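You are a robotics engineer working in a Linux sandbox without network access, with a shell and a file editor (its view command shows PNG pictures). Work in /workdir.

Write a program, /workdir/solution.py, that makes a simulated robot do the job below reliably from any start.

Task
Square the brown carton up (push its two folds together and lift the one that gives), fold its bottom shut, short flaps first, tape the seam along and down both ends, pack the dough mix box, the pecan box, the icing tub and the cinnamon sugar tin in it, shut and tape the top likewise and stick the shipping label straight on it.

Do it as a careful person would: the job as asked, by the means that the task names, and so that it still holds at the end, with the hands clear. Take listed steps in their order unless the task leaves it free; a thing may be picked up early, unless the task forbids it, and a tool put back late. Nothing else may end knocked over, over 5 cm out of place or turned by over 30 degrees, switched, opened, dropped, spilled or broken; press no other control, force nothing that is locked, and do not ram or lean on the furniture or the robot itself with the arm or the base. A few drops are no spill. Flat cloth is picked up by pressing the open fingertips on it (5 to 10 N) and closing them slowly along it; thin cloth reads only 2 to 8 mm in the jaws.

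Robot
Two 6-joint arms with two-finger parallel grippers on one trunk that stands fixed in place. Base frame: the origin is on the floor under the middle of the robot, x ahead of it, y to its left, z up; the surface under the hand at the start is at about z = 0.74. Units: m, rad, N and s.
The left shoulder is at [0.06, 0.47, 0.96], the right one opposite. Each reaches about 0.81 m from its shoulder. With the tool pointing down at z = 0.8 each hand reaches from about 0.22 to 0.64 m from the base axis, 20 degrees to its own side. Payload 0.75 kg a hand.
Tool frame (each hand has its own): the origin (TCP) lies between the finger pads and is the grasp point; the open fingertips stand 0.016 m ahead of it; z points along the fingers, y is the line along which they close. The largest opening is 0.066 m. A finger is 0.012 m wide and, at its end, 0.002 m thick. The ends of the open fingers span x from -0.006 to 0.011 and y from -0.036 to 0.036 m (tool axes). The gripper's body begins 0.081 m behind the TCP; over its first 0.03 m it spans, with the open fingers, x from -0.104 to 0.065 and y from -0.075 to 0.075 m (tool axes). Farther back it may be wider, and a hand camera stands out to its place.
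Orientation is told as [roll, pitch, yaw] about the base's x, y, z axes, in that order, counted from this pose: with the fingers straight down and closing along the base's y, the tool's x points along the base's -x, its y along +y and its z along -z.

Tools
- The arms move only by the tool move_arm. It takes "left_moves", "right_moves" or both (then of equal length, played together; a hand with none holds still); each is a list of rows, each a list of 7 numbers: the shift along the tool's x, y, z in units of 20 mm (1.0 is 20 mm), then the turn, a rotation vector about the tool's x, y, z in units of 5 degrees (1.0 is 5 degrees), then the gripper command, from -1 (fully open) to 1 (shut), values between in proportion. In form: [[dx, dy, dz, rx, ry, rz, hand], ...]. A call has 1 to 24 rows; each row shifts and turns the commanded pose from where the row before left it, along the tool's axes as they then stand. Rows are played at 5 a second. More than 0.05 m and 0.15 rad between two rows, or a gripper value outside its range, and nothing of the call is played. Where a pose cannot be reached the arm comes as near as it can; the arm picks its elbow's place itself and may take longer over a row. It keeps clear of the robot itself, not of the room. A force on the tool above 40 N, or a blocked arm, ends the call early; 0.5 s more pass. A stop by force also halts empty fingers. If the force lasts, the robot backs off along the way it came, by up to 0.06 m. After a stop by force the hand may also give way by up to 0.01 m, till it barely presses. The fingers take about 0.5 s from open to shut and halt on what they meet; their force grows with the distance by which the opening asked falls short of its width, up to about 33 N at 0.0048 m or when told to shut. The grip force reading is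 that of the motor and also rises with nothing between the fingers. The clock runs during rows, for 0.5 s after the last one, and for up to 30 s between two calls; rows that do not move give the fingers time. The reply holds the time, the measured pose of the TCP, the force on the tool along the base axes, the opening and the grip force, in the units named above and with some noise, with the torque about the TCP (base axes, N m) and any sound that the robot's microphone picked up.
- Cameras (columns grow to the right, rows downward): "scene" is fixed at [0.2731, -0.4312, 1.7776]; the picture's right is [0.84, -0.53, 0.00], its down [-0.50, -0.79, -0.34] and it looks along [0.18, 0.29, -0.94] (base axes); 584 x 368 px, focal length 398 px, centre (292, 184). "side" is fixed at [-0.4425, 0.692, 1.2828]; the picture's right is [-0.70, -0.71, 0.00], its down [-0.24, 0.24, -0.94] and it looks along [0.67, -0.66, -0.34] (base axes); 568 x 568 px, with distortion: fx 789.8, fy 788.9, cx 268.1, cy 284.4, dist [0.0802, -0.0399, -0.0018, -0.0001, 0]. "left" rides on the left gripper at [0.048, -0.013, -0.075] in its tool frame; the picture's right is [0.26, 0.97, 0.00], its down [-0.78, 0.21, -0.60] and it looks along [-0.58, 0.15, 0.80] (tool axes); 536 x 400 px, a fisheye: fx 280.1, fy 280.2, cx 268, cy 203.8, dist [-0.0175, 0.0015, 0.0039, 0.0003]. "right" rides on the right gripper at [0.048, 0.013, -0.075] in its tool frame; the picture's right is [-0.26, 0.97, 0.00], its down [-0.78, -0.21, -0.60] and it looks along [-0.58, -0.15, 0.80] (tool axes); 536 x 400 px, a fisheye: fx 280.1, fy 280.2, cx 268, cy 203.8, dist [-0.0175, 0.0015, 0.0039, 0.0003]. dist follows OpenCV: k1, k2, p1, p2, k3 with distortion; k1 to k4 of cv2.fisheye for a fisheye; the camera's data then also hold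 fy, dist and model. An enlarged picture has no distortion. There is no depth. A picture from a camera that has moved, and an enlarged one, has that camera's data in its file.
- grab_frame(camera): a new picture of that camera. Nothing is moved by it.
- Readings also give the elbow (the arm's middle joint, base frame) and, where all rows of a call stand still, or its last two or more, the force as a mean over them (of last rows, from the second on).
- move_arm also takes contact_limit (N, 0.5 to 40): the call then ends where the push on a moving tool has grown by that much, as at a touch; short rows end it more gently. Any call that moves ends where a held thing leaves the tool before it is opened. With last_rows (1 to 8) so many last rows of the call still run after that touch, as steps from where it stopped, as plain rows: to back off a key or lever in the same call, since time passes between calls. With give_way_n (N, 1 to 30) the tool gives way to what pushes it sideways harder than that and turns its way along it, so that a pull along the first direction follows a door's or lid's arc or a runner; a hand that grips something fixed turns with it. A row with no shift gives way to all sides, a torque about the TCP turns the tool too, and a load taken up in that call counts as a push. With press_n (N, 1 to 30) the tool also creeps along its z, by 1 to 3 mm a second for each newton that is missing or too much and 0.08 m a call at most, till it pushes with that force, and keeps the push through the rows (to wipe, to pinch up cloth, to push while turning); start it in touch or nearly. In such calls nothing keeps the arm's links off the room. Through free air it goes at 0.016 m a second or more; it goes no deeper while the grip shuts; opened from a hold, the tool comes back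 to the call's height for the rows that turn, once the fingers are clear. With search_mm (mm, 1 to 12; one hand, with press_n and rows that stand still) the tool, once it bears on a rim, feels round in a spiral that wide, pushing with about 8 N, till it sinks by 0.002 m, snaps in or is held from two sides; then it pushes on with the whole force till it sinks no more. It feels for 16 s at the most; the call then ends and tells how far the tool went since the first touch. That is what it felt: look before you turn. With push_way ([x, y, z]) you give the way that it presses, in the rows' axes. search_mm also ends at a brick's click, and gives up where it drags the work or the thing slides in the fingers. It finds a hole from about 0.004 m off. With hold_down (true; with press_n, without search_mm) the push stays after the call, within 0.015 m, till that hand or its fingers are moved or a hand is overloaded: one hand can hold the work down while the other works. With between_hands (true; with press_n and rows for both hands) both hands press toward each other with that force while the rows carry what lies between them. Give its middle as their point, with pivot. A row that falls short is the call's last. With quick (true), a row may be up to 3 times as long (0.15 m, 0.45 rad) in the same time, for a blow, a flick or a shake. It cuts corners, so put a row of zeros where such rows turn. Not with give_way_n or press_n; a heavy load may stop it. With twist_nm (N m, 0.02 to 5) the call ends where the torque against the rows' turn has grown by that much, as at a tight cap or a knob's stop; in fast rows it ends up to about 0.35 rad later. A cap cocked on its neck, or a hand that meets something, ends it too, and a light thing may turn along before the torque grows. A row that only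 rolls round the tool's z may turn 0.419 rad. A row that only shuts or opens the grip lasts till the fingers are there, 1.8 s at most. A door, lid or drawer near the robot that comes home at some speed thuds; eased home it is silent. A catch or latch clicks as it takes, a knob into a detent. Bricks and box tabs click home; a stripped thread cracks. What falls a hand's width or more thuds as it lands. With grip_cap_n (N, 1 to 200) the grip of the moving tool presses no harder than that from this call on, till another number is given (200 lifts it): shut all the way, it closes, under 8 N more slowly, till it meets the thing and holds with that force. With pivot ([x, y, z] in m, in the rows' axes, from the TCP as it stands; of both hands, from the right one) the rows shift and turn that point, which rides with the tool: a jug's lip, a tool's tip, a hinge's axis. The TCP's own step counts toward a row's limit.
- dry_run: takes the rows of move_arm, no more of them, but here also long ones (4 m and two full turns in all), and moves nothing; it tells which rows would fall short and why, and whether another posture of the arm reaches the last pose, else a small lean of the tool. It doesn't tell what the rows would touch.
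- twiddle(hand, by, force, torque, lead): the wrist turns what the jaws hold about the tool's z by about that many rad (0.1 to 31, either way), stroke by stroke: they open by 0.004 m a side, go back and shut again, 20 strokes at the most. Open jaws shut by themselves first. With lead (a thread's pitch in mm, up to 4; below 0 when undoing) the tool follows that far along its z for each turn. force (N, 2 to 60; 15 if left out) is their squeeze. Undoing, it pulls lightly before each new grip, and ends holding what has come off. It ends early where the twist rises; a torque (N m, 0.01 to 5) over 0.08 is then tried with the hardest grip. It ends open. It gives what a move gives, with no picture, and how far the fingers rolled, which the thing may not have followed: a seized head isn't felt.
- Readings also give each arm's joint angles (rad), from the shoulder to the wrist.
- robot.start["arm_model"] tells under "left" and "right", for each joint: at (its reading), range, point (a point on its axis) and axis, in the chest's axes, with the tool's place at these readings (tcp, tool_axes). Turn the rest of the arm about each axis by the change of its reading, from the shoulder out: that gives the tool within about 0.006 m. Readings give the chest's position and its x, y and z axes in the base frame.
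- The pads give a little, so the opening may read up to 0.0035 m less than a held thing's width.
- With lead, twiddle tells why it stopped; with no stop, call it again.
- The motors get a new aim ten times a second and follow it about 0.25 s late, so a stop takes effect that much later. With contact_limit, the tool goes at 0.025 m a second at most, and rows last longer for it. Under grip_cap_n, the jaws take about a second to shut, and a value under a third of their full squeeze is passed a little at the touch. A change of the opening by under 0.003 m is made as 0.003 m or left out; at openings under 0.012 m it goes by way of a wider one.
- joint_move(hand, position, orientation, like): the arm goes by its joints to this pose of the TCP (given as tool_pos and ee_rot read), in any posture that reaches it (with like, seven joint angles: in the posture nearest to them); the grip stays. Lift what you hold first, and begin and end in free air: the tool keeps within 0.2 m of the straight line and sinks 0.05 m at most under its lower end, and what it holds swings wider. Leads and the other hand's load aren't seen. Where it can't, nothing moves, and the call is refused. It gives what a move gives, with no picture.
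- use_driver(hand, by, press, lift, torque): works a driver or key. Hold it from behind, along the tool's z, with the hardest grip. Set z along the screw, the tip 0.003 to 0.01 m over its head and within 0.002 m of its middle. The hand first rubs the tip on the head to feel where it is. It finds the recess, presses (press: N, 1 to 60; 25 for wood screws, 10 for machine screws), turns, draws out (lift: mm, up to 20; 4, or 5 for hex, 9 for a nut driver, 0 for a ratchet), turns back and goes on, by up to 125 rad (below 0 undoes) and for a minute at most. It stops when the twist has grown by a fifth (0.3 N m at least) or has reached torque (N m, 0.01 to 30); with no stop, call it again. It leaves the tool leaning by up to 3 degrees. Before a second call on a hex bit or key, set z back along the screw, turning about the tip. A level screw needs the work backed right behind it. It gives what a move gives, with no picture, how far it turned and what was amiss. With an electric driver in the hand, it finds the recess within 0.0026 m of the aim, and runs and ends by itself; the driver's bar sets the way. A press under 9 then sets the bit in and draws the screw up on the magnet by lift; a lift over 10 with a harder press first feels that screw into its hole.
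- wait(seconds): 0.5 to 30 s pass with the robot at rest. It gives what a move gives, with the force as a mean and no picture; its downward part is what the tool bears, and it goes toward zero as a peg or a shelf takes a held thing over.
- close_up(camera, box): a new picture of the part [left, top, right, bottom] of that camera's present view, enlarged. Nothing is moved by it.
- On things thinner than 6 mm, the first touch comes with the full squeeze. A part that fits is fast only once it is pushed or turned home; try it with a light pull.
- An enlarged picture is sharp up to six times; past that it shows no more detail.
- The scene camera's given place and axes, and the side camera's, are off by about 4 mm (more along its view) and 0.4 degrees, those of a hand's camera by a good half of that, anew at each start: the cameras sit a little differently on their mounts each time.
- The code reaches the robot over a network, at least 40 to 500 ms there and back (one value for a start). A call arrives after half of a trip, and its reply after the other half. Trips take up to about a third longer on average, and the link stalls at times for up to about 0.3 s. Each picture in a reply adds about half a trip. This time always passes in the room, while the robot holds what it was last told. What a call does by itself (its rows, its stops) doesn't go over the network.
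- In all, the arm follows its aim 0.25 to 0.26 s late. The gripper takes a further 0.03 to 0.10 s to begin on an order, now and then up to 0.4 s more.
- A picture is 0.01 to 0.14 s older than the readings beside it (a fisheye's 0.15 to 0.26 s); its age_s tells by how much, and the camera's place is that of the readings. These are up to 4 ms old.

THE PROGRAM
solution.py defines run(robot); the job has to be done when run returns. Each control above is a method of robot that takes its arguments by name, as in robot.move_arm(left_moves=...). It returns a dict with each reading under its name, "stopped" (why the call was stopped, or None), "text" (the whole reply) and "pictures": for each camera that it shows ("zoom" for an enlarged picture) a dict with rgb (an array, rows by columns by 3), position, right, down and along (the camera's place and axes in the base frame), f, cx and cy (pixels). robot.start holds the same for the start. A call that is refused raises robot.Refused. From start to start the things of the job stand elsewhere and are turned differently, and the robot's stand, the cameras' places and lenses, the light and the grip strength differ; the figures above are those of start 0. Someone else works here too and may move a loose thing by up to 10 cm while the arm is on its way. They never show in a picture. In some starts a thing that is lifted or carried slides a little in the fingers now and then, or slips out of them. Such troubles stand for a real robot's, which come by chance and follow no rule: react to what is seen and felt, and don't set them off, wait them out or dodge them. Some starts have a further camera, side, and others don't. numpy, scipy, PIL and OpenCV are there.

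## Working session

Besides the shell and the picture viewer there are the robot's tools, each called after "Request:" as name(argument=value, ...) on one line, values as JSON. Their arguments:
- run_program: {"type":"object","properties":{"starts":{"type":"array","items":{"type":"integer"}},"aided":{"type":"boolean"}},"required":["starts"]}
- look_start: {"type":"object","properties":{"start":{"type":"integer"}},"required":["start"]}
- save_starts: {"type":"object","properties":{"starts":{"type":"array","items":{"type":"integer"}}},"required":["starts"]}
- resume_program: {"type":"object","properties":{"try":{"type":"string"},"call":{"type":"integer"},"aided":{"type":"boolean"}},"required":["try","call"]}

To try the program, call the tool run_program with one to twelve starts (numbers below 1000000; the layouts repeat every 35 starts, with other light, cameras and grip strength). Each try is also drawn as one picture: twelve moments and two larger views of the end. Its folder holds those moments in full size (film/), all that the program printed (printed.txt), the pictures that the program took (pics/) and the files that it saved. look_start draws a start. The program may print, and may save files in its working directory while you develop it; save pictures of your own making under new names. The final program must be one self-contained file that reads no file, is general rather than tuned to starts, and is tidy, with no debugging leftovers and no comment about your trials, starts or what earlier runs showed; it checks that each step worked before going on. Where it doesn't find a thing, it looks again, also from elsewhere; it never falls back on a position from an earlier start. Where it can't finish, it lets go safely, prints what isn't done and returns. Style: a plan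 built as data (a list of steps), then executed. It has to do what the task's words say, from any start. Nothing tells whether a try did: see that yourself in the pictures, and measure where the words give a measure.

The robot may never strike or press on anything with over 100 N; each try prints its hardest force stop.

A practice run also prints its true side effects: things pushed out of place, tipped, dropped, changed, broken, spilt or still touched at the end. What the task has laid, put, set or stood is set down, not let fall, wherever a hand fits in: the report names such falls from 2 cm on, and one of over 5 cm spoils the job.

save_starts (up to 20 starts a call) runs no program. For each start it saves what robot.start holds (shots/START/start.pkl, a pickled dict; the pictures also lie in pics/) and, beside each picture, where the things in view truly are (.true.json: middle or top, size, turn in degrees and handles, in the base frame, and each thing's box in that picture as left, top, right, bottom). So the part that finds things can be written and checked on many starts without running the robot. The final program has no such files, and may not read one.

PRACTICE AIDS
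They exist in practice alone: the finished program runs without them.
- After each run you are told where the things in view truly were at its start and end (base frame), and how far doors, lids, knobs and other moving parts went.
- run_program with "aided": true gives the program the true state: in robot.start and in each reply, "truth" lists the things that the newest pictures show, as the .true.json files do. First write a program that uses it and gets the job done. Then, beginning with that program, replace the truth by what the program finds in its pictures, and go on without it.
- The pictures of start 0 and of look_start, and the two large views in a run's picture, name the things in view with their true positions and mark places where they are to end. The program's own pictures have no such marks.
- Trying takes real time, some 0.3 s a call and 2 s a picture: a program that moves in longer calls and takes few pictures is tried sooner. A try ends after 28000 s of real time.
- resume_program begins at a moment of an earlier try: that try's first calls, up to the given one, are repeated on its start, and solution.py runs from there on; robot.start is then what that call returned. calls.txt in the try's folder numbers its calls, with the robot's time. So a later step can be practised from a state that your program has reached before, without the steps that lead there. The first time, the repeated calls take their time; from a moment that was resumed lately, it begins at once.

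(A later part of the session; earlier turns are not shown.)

```bash
cd /workdir; cat src/f_steps.py | head -c 29000
```

```text
# The angle opened, the left hand's lean, the part of the carton's shift that is done, the push and the right hand's press.
UNFOLDING = np.array([(14, 24, 0, 21, -1), (24, 34, 0.2, 17, -1), (36, 45, 0.6, 13, -1), (48, 55, 0.9, 10, -1),
                      (60, 55, 1, 8, 2), (75, 55, 1, 5, 6), (90, 55, 1, 5, 13), (104, 55, 1, 5, 20)])
ATTEMPTS = 5
GAPING, FACING = 9, 48
GUN_WEIGHT, GUN_DROOP, GUN_SEARCH = 4, 6, (0.011, 0.011, -0.033, -0.011, 0.022)
PADS = vec(0.004, 0, 0.009)
GUN_GRIP, GUN_ROLLER, GUN_SLANT = vec(-0.040, -0.017, -0.002), vec(0.142, -0.051, 0), 60
LABEL_GRIP, LABEL_ACROSS = vec(-0.069, 0, 0.077), -0.041
LABEL_PITCHES, LABEL_DROOP = (25, 30, 35, 40, 45), 11
BESIDE = dict(ignore=('carton', 'table'), gap=0.01)
LAYING = dict(ignore=('flaps',), touch=('carton',), gap=0.005)
GUN_BALLS = np.array([(11, 8, 0, 29), (62, 8, 0, 29), (36, 34, 0, 29), (36, -18, 0, 29), (100, -28, 0, 26),
                      (136, -43, 0, 24), (-90, -17, 0, 17), (-138, -17, 0, 17)]) / 1000


def unfolding(angle):
    return [np.interp(angle, UNFOLDING[:, 0], column) for column in UNFOLDING.T[1:]]


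def shifted(sleeve, shifts, angle):
    """Where the carton is at an angle, if it is shifted to the right once while it is low and once while it is high."""
    return sleeve.slid(-(unfolding(angle)[1] * shifts[0] + np.interp(angle, (55, 95), (0, shifts[1]))) * sleeve.u)


def outer_tip(hand):
    """The fingertip of an open hand that is the farther from the other hand, in the tool's frame."""
    return TIP + vec(0, hand.side * 0.033, 0)


def tip(hand):
    return hand.p + hand.R @ outer_tip(hand)


def pad(hand, sleeve, point, lean, force=0, down=0, yaw=0):
    """The pose in which an open hand's outer fingertip is at a point beside the lying carton, and pushes toward it."""
    R = turn(UP, yaw) @ frame(leaning(hand.side * sleeve.u, lean), y=sleeve.u)
    return holding(point, R, OPEN, -hand.side * force * sleeve.u - down * UP, outer_tip(hand))


def gun_grasp(slant):
    """The tool's axes in the tape gun's, for fingers that slant toward the roller."""
    return frame(vec(np.sin(slant * DEG), 0, -np.cos(slant * DEG)), x=vec(1, 0, 0))


def label_grasp(skew, side, pitch):
    """The tool's axes in a level frame whose x runs along the label, away from its held end."""
    return turn(vec(0, 1, 0), pitch) @ frame(heading(skew), y=side * UP)


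class Job:
    """The steps of the job."""

    def __init__(self, robot):
        self.arms = Mover(robot)
        self.left, self.right = self.arms.hands
        self.eyes = Eyes(self.arms)
        self.room, self.park = self.arms.room, self.eyes.park
        self.attempt, self.place, self.floor, self.across, self.track = 0, None, {}, 0, 0.008
        self.box, self.expected, self.seen, self.holding_shut = None, [], False, False
        self.held, self.gun_place, self.taped, self.label_hold = {}, None, False, None

    def carry_out(self, steps):
        """Do the steps of one stage; after a mishap, draw back and begin the stage anew. Returns the last mishap, if all fails."""
        for self.attempt in range(ATTEMPTS):
            try:
                if self.attempt:
                    self.withdraw()
                for action, *arguments in steps:
                    action(self, *arguments)
                return None
            except (Unfinished, self.arms.robot.Refused) as error:
                mishap = error
                failed(error)
        return mishap

    def free_hands(self):
        return [self.right] if self.holding_shut else self.arms.hands

    def withdraw(self):
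        """Stop pushing, let go of the carton, and draw the hands back and up, except one that keeps the flaps shut."""
        arms, self.seen = self.arms, False
        arms.play({hand: [Pose(hand.p, hand.R, hand.goal.grip)] * 2 for hand in self.free_hands()})
        for hand in self.free_hands():
            if hand.weight and hand.width < 0.012:
                hand.carry()
            if hand.p[2] > 1.08:
                continue
            if not len(hand.load) and hand.goal.grip > jaw(0.02):
                arms.grip(hand, jaw(hand.width + 0.018), grip_cap_n=200)
            ends = [hand.goal.but(0.09 * unit(UP - back * hand.R[:, 2])) for back in ((0, 1) if hand.weight else (1, 3, 0))]
            arms.go(hand, max(ends, key=lambda end: min(0.1, hand.chain.nearest(end.p, end.R, hand.q)[1])), step=0.01)

    def move(self, *arguments, **options):
        self.seen = False
        stopped = self.arms.move(*arguments, **options)
        if stopped:
            raise Unfinished('a move was stopped: ' + stopped)

    def go(self, hand, way, **options):
        self.move(**{hand.name: way}, **options)

    def model(self, box, angles=()):
        """Put the carton into the room, with what is known of its flaps."""
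        if angles:
            box.angles.update(angles)
        self.box, self.room['carton'], self.room['flaps'] = box, box.walls(), box.flaps()
        return box

    def look(self, *hands):
        """See how the carton lies or stands, unless nothing has been done since the last look."""
        if not self.seen:
            self.model(self.eyes.carton(hands or self.free_hands(), self.box, *self.expected))
            self.seen, self.expected = True, []
        return self.box

    def approach(self, plan):
        """Take up the first poses of the planned ways; plan anew till a look from there finds the carton unmoved."""
        for last in (False, False, True):
            self.look()
            ways = plan()
            note('approach', *ways)
            self.arms.enter(*ways)
            if last or not ways or self.eyes.carton((), self.box).near(self.box):
                return ways
            self.seen = False

    def survey(self):
        self.eyes.survey()
        foot, facing = self.eyes.places[FLAT.name]
        self.box = Sleeve(foot + 0.085 * heading(facing + 90), facing, 2)
        self.place = np.clip(self.eyes.edge + 0.1, 0.39, 0.45), -0.184

    def on_fold(self, sleeve, across, angle, lean=20, force=0, down=0):
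        """The right hand's pose at the fold that rises: its tip in the crease, or under it if the carton gaped already."""
        under = 0.018 * (sleeve.angle > GAPING)
        along, up = folds(angle)[2] + under * vec(min(0.36, 1 / np.tan(angle * DEG)), -1)
        return pad(self.right, sleeve, sleeve.at(along, up + 0.004 + self.floor[self.right], across), lean, force, down)

    def firmest(self, sleeve, across):
        """The hardest push that both arms can exert on the outer folds."""
        return min(hand.most(point, sleeve.u) for hand, point in zip(self.arms.hands, sleeve.outer_folds(across)))

    def backstop(self, across, sleeve, shifts, first, yaw):
        """The left hand's way: down beside the left fold, and along with it while it leans away from the rising wall."""
        def pose(sleeve, angle, up=0, force=0):
            lean = max(first, unfolding(angle)[0] * (angle > GAPING))
            inward, rise = 0.066 * heading(lean)[:2] * (np.cos(yaw * DEG), 1)
            held_off = max(0, inward - (rise - 0.002) / np.tan(angle * DEG) + 0.004 / np.sin(angle * DEG)) * (angle > GAPING)
            return pad(self.left, sleeve, sleeve.at(0.12 + held_off, up + self.floor[self.left], across), lean, min(force, most), 0, yaw)

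        now, most = max(2, sleeve.angle), self.firmest(sleeve, across)
        return ([pose(sleeve, now, up).but(out * sleeve.u) for out, up in ((0.012, 0.09), (0.012, 0.01), (0.008, 0))]
                + [pose(sleeve, now, -0.001, force) for force in (4, unfolding(now)[2])]
                + [pose(shifted(sleeve, shifts, g), g, np.interp(g, (14, 24, 48, 60), (0, 0.0035, 0.0035, 0.006)), force)
                   for g, _, _, force, _ in UNFOLDING if g > now])

    def lifter(self, across, sleeve, shifts, first):
        """The right hand's way: down beside the right fold, and up along its arc."""
        def pose(force=0):
            return self.on_fold(sleeve, across, now, first if now <= GAPING else 20, min(force, most))

        now, most = sleeve.angle if sleeve.angle > GAPING else (1.7, 2.1, 1.3)[self.attempt % 3], self.firmest(sleeve, across)
        return ([pose().but(up * UP - out * sleeve.u) for out, up in ((0.012, 0.08), (0.012, 0.004), (0.009, 0))]
                + [pose(4), pose(unfolding(now)[2])]
                + [self.on_fold(shifted(sleeve, shifts, g), across, g, first if g < 20 else 20, min(force, most), down)
                   for g, _, _, force, down in UNFOLDING if g > now])

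    def openings(self, sleeve):
        """The merit of the best ways to open a lying carton, shifted clear of the feeder as it rises, and these ways."""
        arms, best = self.arms, (-np.inf, None)
        feeder = np.concatenate([block.corners() for block in self.room[FEEDER.name]])
        needed = max([0, sleeve.c[1] + 0.08] + [0.13 + p[2] - p @ sleeve.u for p in feeder - sleeve.c if abs(p @ sleeve.v) < 0.15])
        for cost, across, middle, more in sorted((cost + 4 * middle + 0.04 * max(0, 21 - self.firmest(sleeve, across)) ** 2, across, middle, more)
                                                 for cost, across, middle, more in choices((0, -0.025, 0.025), (0, 0.03, 0.06, 0.09), (0, 0.04))):
            if best[0] > 3.3 - 1.5 * cost:
                break
            shared = across, sleeve, (middle, max(0, needed - middle) + more)
            rights = arms.ways(self.right, self.lifter, [(c, *shared, lean) for c, lean in choices((20, 12, 5))], **BESIDE)
            options = [(c + yaw / 60, *shared, lean, yaw) for c, lean, yaw in choices((24, 34, 16, 45, 8, 55), (0, 15, 30))]
            lefts = rights and arms.ways(self.left, self.backstop, options, **BESIDE)
            if lefts and lefts[0].merit + rights[0].merit - cost > best[0]:
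                best = lefts[0].merit + rights[0].merit - cost, (lefts[0], rights[0])
        return best

    def flank(self, hand, track, across, lean, yaw):
        """A hand's way down beside an outer fold of the flat carton, along with it through a track, and up again."""
        def pose(sleeve, out=0, up=0, force=0):
            fold = sleeve.outer_folds(across)[int(hand is self.right)] + (0.004 - 0.003 * hand.side + self.floor[hand]) * UP
            return pad(hand, sleeve, fold + hand.side * out * sleeve.u + up * UP, lean, force, 0, yaw)

        return ([pose(track[0], 0.014, 0.085), pose(track[0], 0.014, 0.006), pose(track[0], 0.009)]
                + [pose(sleeve, force=4) for sleeve in track] + [pose(track[-1], 0.014, 0.002), pose(track[-1], 0.014, 0.085)])

    def slidings(self):
        """Ways that slide and turn the flat carton to where it opens better; none if it lies well as it is."""
        box, best = self.box, (self.openings(self.box)[0] + 0.3, ())
        room = min(0.012, self.clearance(box.walls()) - 0.002)
        for cost, facing, nearer, aside in sorted(choices((4, 9, -1), (0.03, 0.06, 0), (0, -0.02, 0.02, -0.04, 0.04))):
            if best[0] > 3.2 - cost:
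                break
            track = [box.slid(part * vec(-nearer, aside, 0), part * (facing - box.facing)) for part in np.linspace(0, 1, 6)]
            if (self.firmest(track[-1], 0) < 18 or track[-1].outer_folds(-0.07)[:, 0].min() < self.eyes.edge
                    or min(self.clearance(sleeve.walls()) for sleeve in track) < room):
                continue
            ways = [self.arms.ways(hand, self.flank, [
                (cost + 0.3 * (abs(across) > 0.05), hand, track, across, *rest) for cost, across, *rest in choices(
                    (0, -0.025, -0.1, 0.1), (20, 14, 30, 45), hand.side * vec(0, 20, -20, 40))
                if box.outer_folds(across)[int(hand is self.right), 0] > self.eyes.edge + 0.025], **BESIDE) for hand in self.arms.hands]
            if all(ways):
                merit = self.openings(track[-1])[0] - cost + 0.3 * (ways[0][0].merit + ways[1][0].merit - 4)
                best = max(best, (merit, (ways[0][0], ways[1][0])), key=lambda entry: entry[0])
        return best[1]

    def feel_table(self, ways, hands):
        """Lower both hands beside the folds, and learn at what readings some of them meet the table."""
        self.move(*(way.poses[1] for way in ways), step=0.015)
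        self.arms.settle(*self.arms.hands)
        for hand in hands:
            self.floor[hand] = np.inf
            while tip(hand)[2] - TABLE < self.floor[hand] - 0.001 and self.floor[hand] > -0.02:
                self.floor[hand] = tip(hand)[2] - TABLE
                self.arms.feel(hand, -UP, 0.024)
                log('   floor', hand.name, '%.1f' % (1000 * (tip(hand)[2] - TABLE)))
            if not -0.02 < self.floor[hand] < 0.008:
                raise Unfinished('the table is not felt beside the carton')

    def line_up(self):
        """Bring the flat carton to where both arms can push its folds firmly."""
        for _ in range(3):
            self.floor = dict.fromkeys(self.arms.hands, 0)
            ways = self.look().angle <= GAPING and self.approach(self.slidings)
            if not ways:
                return
            self.feel_table(ways, self.arms.hands)
            paths = [self.flank(*way.option) for way in ways]
            self.move(*(path[2] for path in paths), step=0.005)
            self.move(*(path[3:-2] for path in paths), step=0.005, spin=1.5)
            see('slid', None)
            self.move(*(path[-2:] for path in paths), step=0.01)
            self.expected, self.box = [self.box], ways[0].option[1][-1]

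    def unfold(self):
        """Push the two outer folds together, and lift the one that gives till the carton is past square."""
        def plan():
            found = self.openings(self.box)[1]
            if not found:
                raise Unfinished('there is no room for the hands at the folds')
            return found

        arms, left, right = self.arms, self.left, self.right
        self.floor = dict.fromkeys(arms.hands, 0)
        ways = self.approach(plan)
        flat = self.box.angle <= GAPING
        self.feel_table(ways, arms.hands[:1 + flat])
        paths = self.backstop(*ways[0].option), self.lifter(*ways[1].option)
        self.move(*(path[2] for path in paths), step=0.005)
        arms.settle(right, within=0.001)
        self.move(*(path[3:5] for path in paths), step=0.003)
        self.across, span = ways[0].option[0], np.linalg.norm(tip(left) - tip(right))
        see('pushed', 'scene', self.box.middle(), 0.3)
        for k in range(5, len(paths[0])):
            self.move(*(path[k] for path in paths), step=0.004 if k < 8 else 0.006, spin=1.5)
            if k in (6, 9): see('k%d %.4f' % (k, np.linalg.norm(tip(left) - tip(right)) - span), None)
            if flat and k == 6 and np.linalg.norm(tip(left) - tip(right)) > span - 0.004:
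                self.move(*([pose.but(push=path[3].push) for pose in path[6:2:-1]] for path in paths), step=0.005)
                raise Unfinished('the fold does not give')
        self.box = self.box.slid((right.p - self.on_fold(self.box, self.across, UNFOLDING[-1, 0]).p) @ self.box.u * self.box.u)
        self.room['carton'] = Sleeve(self.box.c, self.box.facing, UNFOLDING[-1, 0]).walls()

    def overbend(self):
        """Bend the opened carton further and hold it there, so that it springs back to square."""
        left, right, u = self.left, self.right, self.box.u

        def pose(angle, down=0, force=0):
            return self.on_fold(self.box, self.across, angle, force=force, down=down)

        self.go(right, pose(UNFOLDING[-1, 0], 28, 2), step=0.004)
        self.go(left, left.goal.but(0.04 * u + 0.1 * UP, push=NO_PUSH), step=0.012)
        self.park(left)
        self.go(right, [pose(angle, down, 2) for angle, down in ((112, 20), (120, 14), (128, 10), (135, 10))], step=0.005)
        self.arms.wait(10 + 5 * min(self.attempt, 2))
        see('held', None)
        self.go(right, [pose(angle, 4) for angle in (125, 112, 100)] + [pose(90)], step=0.008)
        self.go(right, [pose(90).but(0.025 * UP - 0.01 * u), pose(90).but(0.07 * UP - 0.02 * u)], step=0.008)
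        if not 84 < self.look().angle < 100:
            raise Unfinished('the carton is not square')

    def stand_up(self):
        """Take the lying carton by its uppermost near flap, and stand it on its far end at its place."""
        arms, hand = self.arms, self.right
        if isinstance(self.look(), Carton):
            return
        goal = Carton((*self.place, TABLE + WALL + self.box.beyond), FACING)

        def path(skew, side, aside, first, last):
            def pose(point, pitch, swung, grip):
                R = turn(UP, swung) @ turn(u, pitch) @ frame(turn(UP, skew) @ v, y=-side * UP)
                return holding(point, R, grip)

            sleeve = self.box
            u, v, (along, up) = sleeve.u, sleeve.v, folds(sleeve.angle)[2:].mean(0)
            edge, end = sleeve.at(along + aside, up + 0.004, -0.098), goal.at(aside, HALF_WIDE, FLAP / 2)
            poses = [pose(edge - 0.06 * v + 0.09 * UP, first, 0, OPEN), pose(edge - 0.055 * v + 0.02 * UP, first, 0, OPEN),
                     pose(edge, first, 0, OPEN), pose(edge + 0.004 * v + 0.02 * UP, first, 0, SHUT)]
            for part, back, height, tilt, pitch, swung in ((0.15, 0, 0.235, 0.3, 42, 0), (0.3, 0, 0.26, 0.6, 60, 0),
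                                                           (0.45, 0, 0.265, 0.8, 80, 0.1), (0.8, 0.07, 0.235, 1, last + 6, 0.7)):
                point = vec(*(edge + (end - edge) * part)[:2], TABLE + height + tilt * sleeve.beyond) - back * goal.v
                poses.append(pose(point, pitch, swung * (FACING - sleeve.facing), SHUT))
            foot = vec(*goal.at(aside, -HALF_WIDE)[:2], TABLE)
            poses += [pose(foot + turn(goal.u, -tilt) @ (end - foot) + up * UP, last + 0.3 * tilt, FACING - sleeve.facing, SHUT)
                      for tilt, up in ((20, 0.012), (14, 0.002), (7, 0.002), (0, 0.008))]
            clear = poses[-1].but(0.048 * UP, grip=OPEN)
            return poses + [clear, clear.but(0.03 * UP - 0.05 * goal.v)]

        options = choices((15, 25, 5, -10, 35), (1, -1), (-0.01, -0.04, 0.03), (25, 35), (91, 87, 83, 79))
        way, = self.approach(lambda: [arms.choose(hand, path, options, ignore=('carton',))])
        self.expected = [goal]
        self.park(self.left)
        arms.settle(hand, within=0.003)
        self.go(hand, way.poses[1:3], step=0.015)
        self.go(hand, way.poses[3], step=0.005)
        arms.grip(hand, SHUT)
        see('pinch', None)
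        self.go(hand, way.poses[4:-2], step=0.012, spin=4)
        see('carried')
        arms.feel(hand, -UP, 0.025)
        see('down', None)
        arms.grip(hand, OPEN)
        self.go(hand, way.poses[-2:], step=0.015)
        self.look_for(goal)

    def look_for(self, goal):
        """Check that the carton has been stood up or laid down as meant."""
        self.expected = [self.box]
        self.model(goal)
        if type(self.look()) is not type(goal):
            raise Unfinished('the carton has not turned over')

    def clamping(self, track, squeeze, options):
        """Ways for two fingertips that take the carton by its end walls, and lead it through places and axes."""
        def fingertip(end):
            def path(lean, away, roll):
                toward = turn(UP, away) @ vec(0, end, 0)
                R = frame(leaning(toward, lean), x=-UP) @ turn(UP, -end * roll)

                def pose(middle, axes, out, push=0):
                    u = end * axes[:, 1]
                    return holding(middle + (HALF_LONG + out) * u, axes @ R, SHUT, -push * u)

                return ([pose(*track[0], 0.05).but(0.04 * UP), pose(*track[0], 0.025), pose(*track[0], 0)]
                        + [pose(*stop, 0, squeeze) for stop in track]
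                        + [pose(*track[-1], 0.02), pose(*track[-1], 0.05).but(0.04 * UP)])
            return path

        return [self.arms.choose(hand, fingertip(hand.side), options, ignore=('carton', 'flaps')) for hand in self.arms.hands]

    def clamp(self, plan, goal):
        ways = self.approach(plan)
        self.expected = [goal()]
        self.move(*(way.poses[1] for way in ways))
        self.arms.settle(*self.arms.hands)
        self.move(*(way.poses[2:4] for way in ways), step=0.008)
        see('touch', None)
        self.move(*(way.poses[3:-2] for way in ways), step=0.006, spin=3)
        see('led', None)
        self.move(*(way.poses[-2:] for way in ways), step=0.008)
        self.look_for(goal())

    def sliding(self, box, goal, leans):
        track = [(box.c + (goal.c - box.c) * t - 0.025 * UP, turn(UP, box.facing + (goal.facing - box.facing) * t))
                 for t in np.linspace(0, 1, 5)]
        return self.clamping(track, 5, choices(leans, (0, -20, 20, -40), (0, 180)))

    def tipping(self, box):
        lever = vec(-HALF_WIDE - 0.048, 0, WALL + FLAP - 0.03)

        def stop(angle):
            R = turn(vec(0, 1, 0), angle)
            ahead = max(0, ((R - turn(vec(0, 1, 0), 50)) @ lever)[0])
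            middle = box.at(0, -0.048 + ahead, TABLE - box.c[2] + (R @ lever)[2] + 0.003 * (angle > 0))
            return middle, box.R @ turn(vec(0, 1, 0), min(angle, 48))

        return self.clamping([stop(angle) for angle in np.linspace(0, 90, 10)], 12,
                             [(0.01 * abs(away), 97, away, roll) for away in (0, -10, 10) for roll in range(-180, 180, 15)])

    def clearance(self, blocks):
        """How far some blocks keep from the feeder, the gun and the board."""
        corners = np.concatenate([block.corners() for block in blocks])
        points = ((corners[:, None] + corners) / 2).reshape(-1, 3)
        return min(block.distance(points).min() for name in (FEEDER.name, GUN.name, 'board') for block in self.room[name])

    def swivel(self):
        """Slide and turn the carton to where both hands reach its ends with level fingers."""
        goals = [Carton(vec(*self.place, self.look().c[2]) + (0.01, aside, 0), 6, self.box.angles.values()) for aside in (0, -0.025, -0.05)]
        goal = max(goals, key=lambda goal: min(0.025, self.clearance(goal.walls() + goal.tipped().walls())))
        log('   goal', goal.c, self.clearance(goal.walls() + goal.tipped().walls()))
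        self.clamp(lambda: self.sliding(self.box, goal, (40, 32, 50)), lambda: goal)

    def straighten(self, slack):
        """Slide the open carton back to its place, if it has strayed farther than some slack."""
        box = self.look()
        goal = Carton((*self.place, box.c[2]), FACING, box.angles.values())
        strayed = max(np.linalg.norm(goal.c - box.c), 0.15 * DEG * abs(box.facing - FACING), slack + self.eyes.edge + 0.06 - box.c[0])
        if strayed > (slack, np.inf, slack / 2)[self.attempt % 3]:
            self.clamp(lambda: self.sliding(self.box, goal, (50, 56, 62)), lambda: goal)

    def tip_over(self):
        """Lay the carton on its far wall, with its open top toward the robot."""
        if isinstance(self.look(), Carton):
            self.clamp(lambda: self.tipping(self.box), lambda: self.box.tipped())

    def fold_short(self):
        """Fold both short flaps in, and wedge the right hand's fingers between their edges to keep them down."""
        arms, left, right, angles = self.arms, self.left, self.right, np.linspace(0, 97, 9)

        def two_tips(lean):
            box = self.box
            R = frame(leaning(box.u, lean), x=box.u)
            ready = holding(box.on(LEFT, min(0, box.angles[LEFT]), 0.066, 0.03), R, OPEN)
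            poses = [holding(box.on(LEFT, a, 0.066), R, OPEN) for a in angles]
            return [ready.but(0.03 * UP + 0.01 * box.u), ready] + poses + [poses[-1].but(0.09 * box.u + 0.05 * UP)]

        def one_pad(lean, tilt):
            box = self.box
            R = frame(turn(box.u, -tilt) @ leaning(-box.u, lean), x=-box.v)
            pad = TIP + vec(0, 0.033 * np.sign(-box.u @ R[:, 1]), 0)
            ready = holding(box.on(RIGHT, min(0, box.angles[RIGHT]), 0.07, 0.02), R, OPEN, offset=pad)
            poses = [holding(box.on(RIGHT, a, 0.07), R, OPEN, offset=pad) for a in angles]
            wedge = holding(box.at(0.006, -0.005, -0.025), R, OPEN)
            return [ready.but(0.045 * UP), ready] + poses + [wedge.but(0.012 * UP), wedge, wedge.but(-0.14 * R[:, 2])]

        def plan():
            rules = dict(ignore=('flaps',), touch=('carton',))
            return (arms.choose(right, one_pad, choices((8, 14), (12, 18, 6, 24)), **rules),
                    arms.choose(left, two_tips, choices((58, 52, 65, 72)), **rules))

        wedger, pusher = self.approach(plan)
        self.move(pusher.poses[1], wedger.poses[1], step=0.015)
        arms.settle(left, right, within=0.003)
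        self.move(pusher.poses[2:11], wedger.poses[2:11], step=0.01)
        see('shorts')
        self.go(right, wedger.poses[11:13], step=0.005)
        self.go(left, pusher.poses[11], step=0.015)
        see('wedged')
        self.model(self.box, {LEFT: 95, RIGHT: 95})

    def fold_long(self):
        """Fold both long flaps over the short ones, and keep them shut with the left hand's two fingertips."""
        arms, left, right = self.arms, self.left, self.right
        box = self.model(self.look(left), {LEFT: 95, RIGHT: 95})
        u, v = box.u, box.v

        def pinch(lean, side):
            def pose(angle, back, grip):
                hinge, along, _ = box.flap(FAR, angle)
                z = -along * np.cos(lean * DEG) - u * np.sin(lean * DEG)
                return holding(hinge + 0.038 * along + 0.072 * u - back * z, frame(z, x=-side * u), grip)

            now = box.angles[FAR]
            return ([pose(now, 0.09, jaw(0.05)), pose(now, 0, jaw(0.05))]
                    + [pose(a, 0, SHUT) for a in (*np.linspace(now, 64, 5)[1:], 52, 40)] + [pose(40, 0.09, jaw(0.03))])

        def finger(lean, away):
            def pose(angle, along=0.07, off=0.003):
                return holding(box.on(NEAR, angle, 0.062, off) + along * u, R, SHUT)

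            toward, now = heading(box.facing + away), min(0, box.angles[NEAR])
            R = frame(leaning(toward, lean), x=toward)
            return ([pose(now, off=0.03).but(0.05 * UP), pose(now, off=0.03)] + [pose(a) for a in (now, 15, 30, 45, 60, 75, 88)]
                    + [pose(88, -0.04), pose(90, -0.04, 0.08)])

        rules = dict(ignore=('flaps',), touch=('carton',), gap=0.01)
        bender = arms.choose(left, pinch, choices((52, 58, 46, 64, 70), (1, -1)), **rules)
        closer = arms.choose(right, finger, choices((35, 28, 45), (210, 230, 190)), **rules)
        note('S3', bender, closer)
        arms.enter(bender)
        arms.settle(left, within=0.003)
        self.go(left, bender.poses[1], step=0.015)
        arms.grip(left, SHUT)
        see('pinch')
        self.go(left, bender.poses[2:6], spin=4)
        see('bent')
        if left.width > 0.009:
            raise Unfinished('the far flap catches on a short one')
        arms.grip(right, SHUT)
        self.go(right, right.goal.but(-0.14 * right.goal.R[:, 2]), step=0.012)
        self.model(box, {FAR: 60})
        arms.enter(closer)
        self.go(right, closer.poses[1], step=0.015)
        self.move([bender.poses[k].but(push=-force * v) for k, force in zip((5, 5, 5, 5, 6, 7, 7), (0, 3, 4, 3, 1.5, 0, 0))],
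                  closer.poses[2:9], step=0.01, spin=4)
        see('near')
        self.go(right, closer.poses[9], step=0.015)
        self.go(right, closer.poses[9].but(-0.006 * UP, push=-12 * UP), step=0.005)
        arms.grip(left, jaw(0.03))
        self.go(left, bender.poses[8], step=0.015)
        self.model(box, {NEAR: 90, FAR: 35})
        see('released')
        self.hold_shut(0.035)
        self.go(right, [closer.poses[9], closer.poses[10]], step=0.015)
        self.holding_shut = True
        see('held')

    def hold_shut(self, aside):
        """Press both long flaps down with the left hand's two fingertips, coming from the side of one that stands up."""
        box, left = self.box, self.left

        def straddle(lean, along):
            R = frame(leaning(box.u, lean), x=box.u)
            return [holding(box.at(along, part * aside, up), R, OPEN)
                    for part, up in ((1, 0.095), (0.9, 0.055), (0.35, 0.038), (0, 0.02), (0, 0.002))]

        way = self.arms.choose(left, straddle, choices((50, 56, 44), (0.045, 0.06)), ignore=('flaps',), touch=('carton',), gap=0.01)
        self.arms.enter(way)
        self.go(left, way.poses[1:], step=0.01)
        self.go(left, way.poses[-1].but(-0.008 * UP, push=-14 * UP), step=0.005)
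        self.model(box, dict.fromkeys(SIDES, 90))

    def splay(self):
        """Bend both long flaps outward: the right hand pinches the near one, and the left pushes the far one against it."""
        arms, left, right, angles = self.arms, self.left, self.right, (-12, -24, -36, -46, -54, -40, -25)

        def one_tip(lean, away, side):
            def pose(angle, off=-0.004, force=0):
                return holding(
```

```bash
cd /workdir; tail -c +28800 src/f_steps.py; cat src/g_plan.py src/h_run.py
```

```text
 angles = self.arms, self.left, self.right, (-12, -24, -36, -46, -54, -40, -25)

        def one_tip(lean, away, side):
            def pose(angle, off=-0.004, force=0):
                return holding(box.on(FAR, angle, 0.064, off) + 0.04 * box.u, R, SHUT, force * box.flap(FAR, angle)[2])

            box = self.box
            toward = heading(box.facing + 90 + away)
            R = frame(leaning(toward, lean), x=side * toward)
            return ([pose(0, -0.035).but(0.06 * UP), pose(0, -0.035), pose(0, -0.012)]
                    + [pose(a, force=min(7, -0.3 * a) * (k < 5)) for k, a in enumerate(angles)] + [pose(-10).but(0.07 * UP)])

        def pinch(side, lean):
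            def pose(angle, back, grip):
                hinge, along, _ = box.flap(NEAR, angle)
                z = -along * np.cos(lean * DEG) + box.u * np.sin(lean * DEG)
                return holding(hinge + 0.045 * along + 0.04 * box.u - back * z, frame(z, x=side * box.u), grip)

            box, now = self.box, self.box.angles[NEAR]
            return ([pose(now, 0.09, jaw(0.05)), pose(now, 0.05, jaw(0.05)), pose(now, 0, jaw(0.05))]
                    + [pose(min(a, now), 0, SHUT) for a in angles] + [pose(-25, 0.09, jaw(0.03))])

        def plan():
            rules = dict(touch=('carton', 'flaps'), gap=0.01)
            return arms.pair(arms.ways(left, one_tip, choices((45, 52, 60), (0, 15, 30), (1, -1)), **rules),
                             arms.ways(right, pinch, choices((1, -1), (10, 20, 0, 30)), **rules))

        ways = self.approach(plan)
        self.move(*(way.poses[1:3] for way in ways), step=0.012)
        arms.grip(right, SHUT)
        see('in')
        self.move(*(way.poses[3:8] for way in ways), step=0.006, spin=3)
        see('wide')
        self.move(*(way.poses[8:10] for way in ways), step=0.01)
        arms.grip(right, jaw(0.03))
        self.move(*(way.poses[10] for way in ways), step=0.015)
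        self.model(self.box, {FAR: -25, NEAR: -25})
        box = self.look()
        if max(box.angles[FAR], box.angles[NEAR]) > -12:
            raise Unfinished('the long flaps do not stay spread')

    def reach_for(self, hand, thing, plan):
        """Hover over a thing and look again, till it is still where it was seen last. Returns the way down to it."""
        if self.attempt:
            self.park(hand)
            self.eyes.again(thing, hand)
        way, moved = plan(*self.eyes.places[thing.name]), np.inf
        for _ in range(5):
            self.arms.enter(way)
            if moved < 0.012:
                self.arms.settle(hand, within=0.003)
                return way
            before = self.eyes.places[thing.name][0]
            foot, facing = self.eyes.again(thing, hand)
            way, moved = plan(foot, facing), np.linalg.norm(foot - before)
            if moved > 0.004: log('   MOVED', thing.name, foot - before)
        raise Unfinished('the %s does not stay in its place' % thing.name)

    def check_grip(self, hand, thing, width):
        if not -0.008 < hand.width - width < 0.005:
            raise Unfinished('the %s is not in the %s hand' % (thing.name, hand.name))

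    def pick(self, hand, good, leans):
        """Take one of the goods from where it stands."""
        arms, height = self.arms, good.size[2] - 0.02
        if hand.weight:
            return

        def grasp(lean):
            return frame(leaning(vec(1, 0, 0), lean), x=vec(1, 0, 0))

        def plan(foot, facing):
            def path(lean, yaw):
                down = holding(foot + height * UP, turn(UP, facing + yaw) @ grasp(lean), OPEN)
                return [down.but(-0.08 * down.R[:, 2]), down.but(-0.03 * down.R[:, 2]), down, down.but(0.09 * UP, grip=SHUT)]

            yaws = range(0, 360, 30 if good.round else 180)
            return arms.choose(hand, path, [(0.06 * k, lean, yaw) for k, lean in enumerate(leans) for yaw in yaws],
                               touch=(good.name,), ignore=('carton',) if isinstance(self.box, Sleeve) else (), gap=0.01)

        way = self.reach_for(hand, good, plan)
        self.go(hand, way.poses[1], step=0.012)
        arms.settle(hand)
        self.go(hand, way.poses[2], step=0.008)
        arms.play({hand: [hand.goal.but(grip=SHUT)] * 7}, grip_cap_n=20)
        self.check_grip(hand, good, good.size[1])
        del self.room[good.name]
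        R = grasp(way.option[0])
        self.held[hand] = good, R
        sole = TIP - height * UP @ R
        spots = [vec(x, 0, z) for x in np.linspace(-0.5, 0.5, 3) * (good.size[0] - good.size[1]) for z in (0.026, good.size[2] - 0.024)]
        hand.carry(np.array([(*(sole + spot @ R), good.size[1] / 2) for spot in spots]), good.weight, sole)
        self.go(hand, way.poses[3], step=0.012)
        self.check_grip(hand, good, good.size[1])

    def put(self, way, good):
        """Go down a way with one of the goods till it stands, let go, and go back up."""
        arms, hand = self.arms, way.hand
        arms.settle(hand, within=0.003)
        self.go(hand, way.poses[1:], step=0.01)
        self.check_grip(hand, good, good.size[1])
        if arms.feel(hand, -UP, 0.04) is None:
            raise Unfinished('the %s finds nothing to stand on' % good.name)
        hand.carry()
        arms.grip(hand, jaw(good.size[1] + 0.012), grip_cap_n=200)
        self.go(hand, [pose.but(grip=hand.goal.grip) for pose in way.poses[-2::-1]], step=0.015)
        arms.grip(hand, OPEN)

    def set_aside(self, hand):
        """Stand what a hand holds on its waiting place on the deck."""
        good, grasp = self.held[hand]

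        def path(yaw):
            down = holding(good.waiting + 0.012 * UP, turn(UP, yaw) @ grasp, SHUT, offset=hand.point)
            return [down.but(0.09 * UP), down.but(0.04 * UP), down]

        way = self.arms.choose(hand, path, [(0, yaw) for yaw in range(0, 360, 30)], touch=('stand',), width=good.size[1])
        self.arms.enter(way)
        self.put(way, good)
        self.eyes.note(good, good.waiting, way.option[0])

    def relay(self, good):
        """Bring one of the goods out of the carton's way, and within the right hand's reach."""
        if self.eyes.places[good.name][0][2] != DECK:
            self.pick(self.left, good, (15, -15, 25, -25, 35, -35, 45, -45))
            self.set_aside(self.left)

    def pack(self, good):
        """Set one of the goods into its quarter of the carton, tilted so that the hand keeps to the middle."""
        hand, (along, across) = self.right, good.berth
        self.park(self.left)
        self.pick(hand, good, (-12,))
        grasp = self.held[hand][1]

        def path(tilt):
            def pose(part, height):
                R = turn(box.u, -np.sign(across) * tilt * part) @ turn(UP, box.facing + 90 * np.sign(along)) @ grasp
                return holding(box.at(along * (0.6 + 0.4 * part), across * part, height - WALL), R, SHUT, offset=hand.point)

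            box = self.box
            return [pose(0.3, WALL + FLAP + 0.03), pose(0.5, 0.14), pose(1, 0.09), pose(1, 0.026)]

        def plan():
            return [self.arms.choose(hand, path, choices((12, 15, 9)), touch=('carton',), gap=0.005, width=good.size[1])]

        self.seen = not self.attempt
        self.put(*self.approach(plan), good)
        see('packed', 'scene')

    def take_gun(self):
        """Lift the tape gun by its handle, and keep in mind where it belongs."""
        def plan(foot, facing):
            def path(skew, roll, slant):
                R = turn(UP, facing + skew) @ turn(vec(1, 0, 0), roll) @ gun_grasp(slant)
                down = holding(foot + turn(UP, facing) @ GUN_GRIP + 0.029 * UP, R, jaw(0.05), offset=PADS)
                return [down.but(0.09 * UP, grip=OPEN), down.but(0.05 * UP), down, down.but(0.04 * UP, grip=SHUT),
                        down.but(0.16 * UP, grip=SHUT)]

            return self.arms.choose(hand, path, choices((0, -7, 7, -14, 14), (0, -6, 6), (15, 5)), touch=('table', GUN.name), gap=0.01)

        hand, grasp = self.right, gun_grasp(GUN_SLANT)
        way = self.reach_for(hand, GUN, plan)
        note('gun', way)
        self.gun_place = self.gun_place or (*self.eyes.places[GUN.name], way)
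        self.go(hand, way.poses[1:3], step=0.01)
        self.arms.settle(hand)
        self.arms.play({hand: [hand.goal.but(grip=SHUT)] * 6}, grip_cap_n=200)
        self.check_grip(hand, GUN, 0.023)
        self.go(hand, way.poses[3:], step=0.012)
        del self.room[GUN.name]
        self.held[hand] = GUN, grasp
        hand.carry(np.column_stack([(GUN_BALLS[:, :3] - GUN_GRIP) @ grasp + PADS, GUN_BALLS[:, 3]]), GUN_WEIGHT,
                   (GUN_ROLLER - GUN_GRIP) @ grasp + PADS)

    def fetch_gun(self):
        """Take the tape gun, and let it swing in the fingers till it hangs against its stop."""
        arms, hand = self.arms, self.right
        if self.taped or hand.weight:
            return
        self.take_gun()
        self.go(hand, hand.goal.but(0.14 * UP, R=hand.goal.R @ turn(vec(0, 1, 0), 35)))
        arms.play({hand: [hand.goal] * 10}, grip_cap_n=14)
        arms.grip(hand, SHUT, grip_cap_n=200)
        self.check_grip(hand, GUN, 0.023)
        see('gun', P=hand.p)

    def tape(self):
        """Hold the long flaps shut, and run the gun up one end, along the seam and down the other end."""
        arms, left, right = self.arms, self.left, self.right
        if self.taped:
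            return
        if not self.holding_shut:
            self.look()
            self.hold_shut(0)
            self.holding_shut = True
        box = self.box
        u, v, end, shift = box.u, box.v, HALF_LONG + 0.014, self.track * box.v
        idle, asides, snug = [], list(GUN_SEARCH), right.width

        def fingertip(lean, away):
            toward = heading(box.facing + away)
            R = frame(leaning(toward, lean), x=toward)
            return [holding(box.at(0.06, 0.064, up), R, SHUT) for up in (0.04, -0.002)]

        def roller(along, up, tilt, push=NO_PUSH):
            R = turn(u, -GUN_DROOP) @ frame(-v, x=turn(v, tilt) @ -UP) @ gun_grasp(GUN_SLANT)
            return holding(box.at(along, 0, up) + shift, R, SHUT, push, right.point)

        def on_top(along):
            return along, 0.014, np.interp(along, (-end, -0.04, 0.08), (first, middle, -30))

        def stroke(*tilts):
            nonlocal first, middle, last
            first, middle, last = tilts
            return ([roller(-end - 0.005, 0.028, first), roller(-end - 0.025, 0.01, first), roller(-end - 0.025, -0.038, first),
                     roller(-end + 0.02, -0.038, first)] + [roller(*on_top(a)) for a in np.linspace(-0.11, end + 0.015, 7)]
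                    + [roller(end, 0, last), roller(end - 0.02, -0.045, last), roller(end + 0.03, -0.045, last + 15),
                       roller(end + 0.06, 0.05, last + 25)])

        def press(station, push, follow=0.8):
            """Press the roller on at a station and tell whether tape was drawn.

            The track follows the surface, but draws back when the gun begins to prise the fingers apart.
            """
            arms.heard = ''
            self.go(right, roller(*station, push), step=0.006, spin=3)
            prised = right.width - snug - 0.0012
            shift[:] -= follow * unit(push) * (4 * prised if prised > 0 else unit(push) @ right.lag())
            drawn = arms.heard.count('rip')
            tell('%.3f %.3f' % station[:2])
            if follow and push[2] < 0 and right.working()[2] < box.c[2] - 0.004:
                raise Unfinished('the roller has slipped off the carton')
            return drawn

        def lay(stations, push, enough=np.inf):
            """Roll along stations; where no tape is drawn for a while, go back and try beside the track."""
            while stations:
                idle.append(stations.pop(0))
                if press(idle[-1], push):
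                    idle[:-1], asides[:], enough, self.track = [], GUN_SEARCH, enough - 1, shift @ v
                elif len(idle) > 3 and enough > 0:
                    if not asides:
                        raise Unfinished('the tape does not stick')
                    self.go(right, right.goal.but(-0.008 * unit(push), push=NO_PUSH), step=0.006)
                    shift[:] += asides.pop(0) * v
                    self.go(right, roller(*idle[0]).but(-0.008 * unit(push)), step=0.01)
                    stations[:0], idle[:] = idle, []

        first = middle = last = 0
        rules = dict(ignore=('flaps', 'carton'))
        bracer = arms.choose(left, fingertip, choices((48, 42, 55), (45, 55, 35, 65)), gap=0.005, **rules)
        runner = arms.choose(right, stroke, choices((4, -4, -12), (-15, -22), (-70, -62)), width=0.022, **rules)
        note('tape', bracer, runner)
        stroke(*runner.option)
        arms.enter(runner)
        self.go(right, runner.poses[0])
        arms.settle(right)
        self.go(right, runner.poses[1:3], step=0.015)
        self.go(left, left.goal.but(push=-50 * UP - 2 * u))
        reached = arms.feel(right, u, 0.06)
        if reached is None:
            raise Unfinished('the roller does not meet the carton')
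        shift += u * (reached - 0.025)
        lay([(-end, -0.038, first)] * 4, 9.5 * u, 1)
        idle.clear()
        lay([(-end, up, first) for up in (-0.029, -0.02, -0.01, 0)], 9.5 * u, 1)
        wall = right.working() @ u
        for _ in range(5):
            press((-end + 0.004, 0.018, first), 4 * u, 0)
            if right.working() @ u > wall + 0.012:
                break
            shift[2] += 0.004
        press((-end + 0.018, 0.019, first), u, 0)
        press(on_top(-0.118), -22 * UP + u)
        idle.clear()
        lay([on_top(along) for along in np.arange(-0.118, -0.03, 0.014)], -22 * UP)
        self.holding_shut = False
        self.go(left, left.goal.but(0.05 * UP, push=NO_PUSH), step=0.015)
        arms.grip(left, SHUT)
        self.go(left, bracer.poses, step=0.015)
        lay([on_top(along) for along in np.arange(-0.022, 0.07, 0.014)], -22 * UP)
        self.go(left, left.goal.but(push=-50 * UP + 2 * u))
        for along in np.arange(0.07, 0.17, 0.006):
            press(on_top(along), -22 * UP, 0)
            if right.lag()[2] > 0.005:
                break
            shift[2] -= 0.5 * right.lag()[2]
        drawn = sum(press((along, up, tilt), push, 0) for up, tilt, push in (
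            (0.008, -40, -10 * UP - 2 * u), (0.004, -50, -4 * UP - 4 * u), (0.002, -60, -7 * u)))
        drawn += sum(press((along, 0.002, last), -9.5 * u) for _ in range(2))
        idle.clear()
        lay([(along, up, last) for up in (0.002, -0.008, -0.018, -0.026)], -9.5 * u, 2 - drawn)
        self.taped = True
        self.go(right, [roller(along + out, up, tilt) for out, up, tilt in (
            (0.02, -0.026, last), (0.04, -0.026, -50), (0.06, -0.02, -45), (0.07, 0.09, -45))], step=0.012)
        self.go(left, bracer.poses[0].but(0.05 * UP), step=0.015)
        tell('off')
        self.park(left)

    def return_gun(self):
        """Lay the tape gun back where it was taken from."""
        def back():
            foot, facing = self.eyes.again(GUN, hand)
            return np.linalg.norm(foot - self.gun_place[0]) < 0.035 and heading(facing) @ heading(self.gun_place[1]) > 0.92

        arms, hand = self.arms, self.right
        if not self.gun_place:
            return
        if not hand.weight and not back():
            self.take_gun()
        if hand.weight:
            way = self.gun_place[2]
            arms.travel(hand, way.q[4])
            self.go(hand, way.poses[3], step=0.01)
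            arms.go(hand, way.poses[2].but(0.003 * UP, grip=SHUT), step=0.005)
            hand.carry()
            arms.grip(hand, jaw(0.05))
            self.go(hand, way.poses[1::-1], step=0.01)
            if not back():
                raise Unfinished('the tape gun does not lie in its place')
        log('   gun back', self.eyes.places[GUN.name][0] - self.gun_place[0], self.eyes.places[GUN.name][1] - self.gun_place[1])
        self.gun_place = None

    def check_tape(self):
        self.taped = False
        if not self.eyes.taped(self.look()):
            raise Unfinished('the seam is not taped all along')

    def fetch_label(self):
        """Pinch the label's free end with the left hand, and peel it off the feeder."""
        arms, hand = self.arms, self.left

        def plan(foot, facing):
            def path(skew, side, pitch):
                back, rise = -heading(facing), 0.024 * np.sin(pitch * DEG)
                at = holding(foot + turn(UP, facing) @ LABEL_GRIP, turn(UP, facing) @ label_grasp(skew, side, pitch), jaw(0.03))
                return ([at.but(0.06 * UP - 0.05 * at.R[:, 2], grip=OPEN), at.but(0.02 * back), at, at.but(rise * UP, grip=SHUT)]
                        + [at.but(up * UP + out * back, grip=SHUT) for up, out in ((0.03, 0), (0.055, 0.02), (0.1, 0.04), (0.16, 0.04))])

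            return arms.choose(hand, path, options, touch=(FEEDER.name,), gap=0.01)

        if len(hand.load):
            return
        self.look()
        layings = arms.ways(hand, self.laying, choices((0, 12, -12, 24, -24, -36, -48), (1, -1), LABEL_PITCHES), **LAYING)
        holds = {way.option[:2]: way.merit for way in reversed(layings)}
        options = [(cost - merit, *hold, pitch) for hold, merit in holds.items() for cost, pitch in choices((20, 30, 40))]
        self.park(self.right)
        way = self.reach_for(hand, FEEDER, plan)
        note('label', way)
        for pose in way.poses[1:3]:
            self.go(hand, pose, step=0.008)
            arms.settle(hand)
        arms.play({hand: [way.poses[3]] * 4})
        see('pinched', 'scene', hand.p, 0.12)
        hold = self.label_hold = way.option[:2]
        hand.carry(np.array([(*(TIP + vec(ahead, 0, -0.3 * ahead) @ label_grasp(*hold, 0)), 0.04) for ahead in (0.03, 0.07)]))
        self.go(hand, way.poses[4:], step=0.005)
        self.seen = True

    def laying(self, skew, side, pitch, turned=0, shift=0):
        """The left hand's way with the label: down on an arc round its far end, and back out."""
        R = turn(UP, self.box.facing - 90 + turned) @ label_grasp(skew, side, pitch)
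        arc = [0.1 * heading(angle)[:2] + (-0.057, 0.003) for angle in np.linspace(pitch + LABEL_DROOP, 10, 4)]
        track = [arc[0] + (0, 0.075), arc[0] + (0, 0.028), *arc, (0.093, 0.02), (0.103, 0.08)]
        return [holding(self.box.at(along, LABEL_ACROSS, up) + shift, R, SHUT) for along, up in track]

    def lay_label(self):
        """Line the label up over the near flap, lower its far end onto it, lay the rest down, and slip the finger out."""
        arms, hand = self.arms, self.left
        options = [(cost, *self.label_hold, pitch) for cost, pitch in choices(LABEL_PITCHES)]
        way, = self.approach(lambda: [arms.choose(hand, self.laying, options, **LAYING)])
        box, turned, shift = self.box, 0, np.zeros(3)
        meant = way.poses[1].p + way.poses[1].R @ TIP - 0.014 * leaning(box.u, 90 - way.option[2])
        for _ in range(4):
            poses = self.laying(*way.option, turned, shift)
            self.go(hand, poses[1], step=0.01)
            arms.settle(hand)
            found = self.eyes.label(meant, box.facing - 90, way.option[2] + LABEL_DROOP)
            if found is None:
                hand.carry()
                raise Unfinished('the label is not in the hand')
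            off, askew = meant - found[0], box.facing - 90 - found[1]
            if abs(askew) < 1.5 and np.linalg.norm(off) < 0.003:
                break
            turned, shift = turned + askew, shift + off
        self.go(hand, poses[2:-2], step=0.005)
        see('laid', 'scene', box.c, 0.16)
        self.eyes.labelled = True
        hand.carry()
        arms.grip(hand, jaw(0.012))
        self.go(hand, poses[-2].but(grip=hand.goal.grip), step=0.004)
        self.go(hand, poses[-1].but(grip=hand.goal.grip))

    def smooth_label(self):
        """Press the label on from end to end, and check that it is straight."""
        arms, hand = self.arms, self.right

        def path(lean, side):
            box = self.box
            R = frame(leaning(-box.u, lean), x=side * box.u)
            return [holding(box.at(along, LABEL_ACROSS, up), R, jaw(0.04)) for along, up in (
                (-0.038, 0.08), (-0.038, 0.016), (0, 0.016), (0.038, 0.016), (0.038, 0.08))]

        way, = self.approach(lambda: [arms.choose(hand, path, choices((15, 25, 5, 35), (1, -1)), touch=('carton', 'flaps'))])
        for pose in way.poses[1:4]:
            self.go(hand, pose, step=0.01)
            arms.settle(hand, within=0.003)
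            if arms.feel(hand, -UP, 0.026) is None:
                raise Unfinished('the label is not felt')
            self.go(hand, [hand.goal.but(push=-10 * UP)] * 5)
            see('pressed', None)
            self.go(hand, pose, step=0.01)
        self.go(hand, way.poses[4])
        self.park(*arms.hands)
        found = self.eyes.label(self.box.at(0.057, LABEL_ACROSS, 0.005), self.box.facing - 90, 0)
        if found is None or abs(found[1] + 90 - self.box.facing) > 6:
            raise Unfinished('the label does not lie straight on the carton')

    def let_go(self):
        """Put down whatever the hands still hold, open them and take them away."""
        self.holding_shut = False
        self.withdraw()
        for hand in self.arms.hands:
            if hand.weight and self.held[hand][0] is GUN:
                self.return_gun()
            elif hand.weight:
                self.set_aside(hand)
            hand.carry()
            self.arms.grip(hand, OPEN)
            self.park(hand)


TAPING = (Job.look,), (Job.fetch_gun,), (Job.tape,), (Job.return_gun,), (Job.check_tape,)
PLAN = [('look round', (Job.survey,)),
        *(('set the %s aside' % good.name, (Job.relay, good)) for good in GOODS),
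        ('square the carton', (Job.line_up,), (Job.unfold,), (Job.overbend,)),
        ('stand it bottom up', (Job.stand_up,)),
        ('fold the bottom', (Job.straighten, 0.03), (Job.fold_short,), (Job.fold_long,)),
        ('tape the bottom', *TAPING),
        ('turn the carton to face the robot', (Job.swivel,)),
        ('lay it on its side', (Job.tip_over,)),
        ('stand it top up', (Job.stand_up,)),
        ('open the top wide', (Job.straighten, 0.02), (Job.splay,)),
        *(('pack the %s' % good.name, (Job.pack, good)) for good in GOODS),
        ('fold the top', (Job.straighten, 0.02), (Job.fold_short,), (Job.fold_long,)),
        ('tape the top', *TAPING),
        ('stick the label on', (Job.fetch_label,), (Job.lay_label,)),
        ('press the label down', (Job.smooth_label,)),
        ('take the hands away', (Job.let_go,))]


def run(robot):
    job = Job(robot)
    for k, (name, *steps) in enumerate(PLAN):
        mishap = job.carry_out(steps)
        if mishap:
            job.carry_out(PLAN[-1][1:])
            print('Could not %s: %s.' % (name, mishap))
            print('Not done: %s.' % '; '.join(stage[0] for stage in PLAN[k:-1] or PLAN[k:]))
            return
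    print('The carton is packed, taped and labelled.')
```

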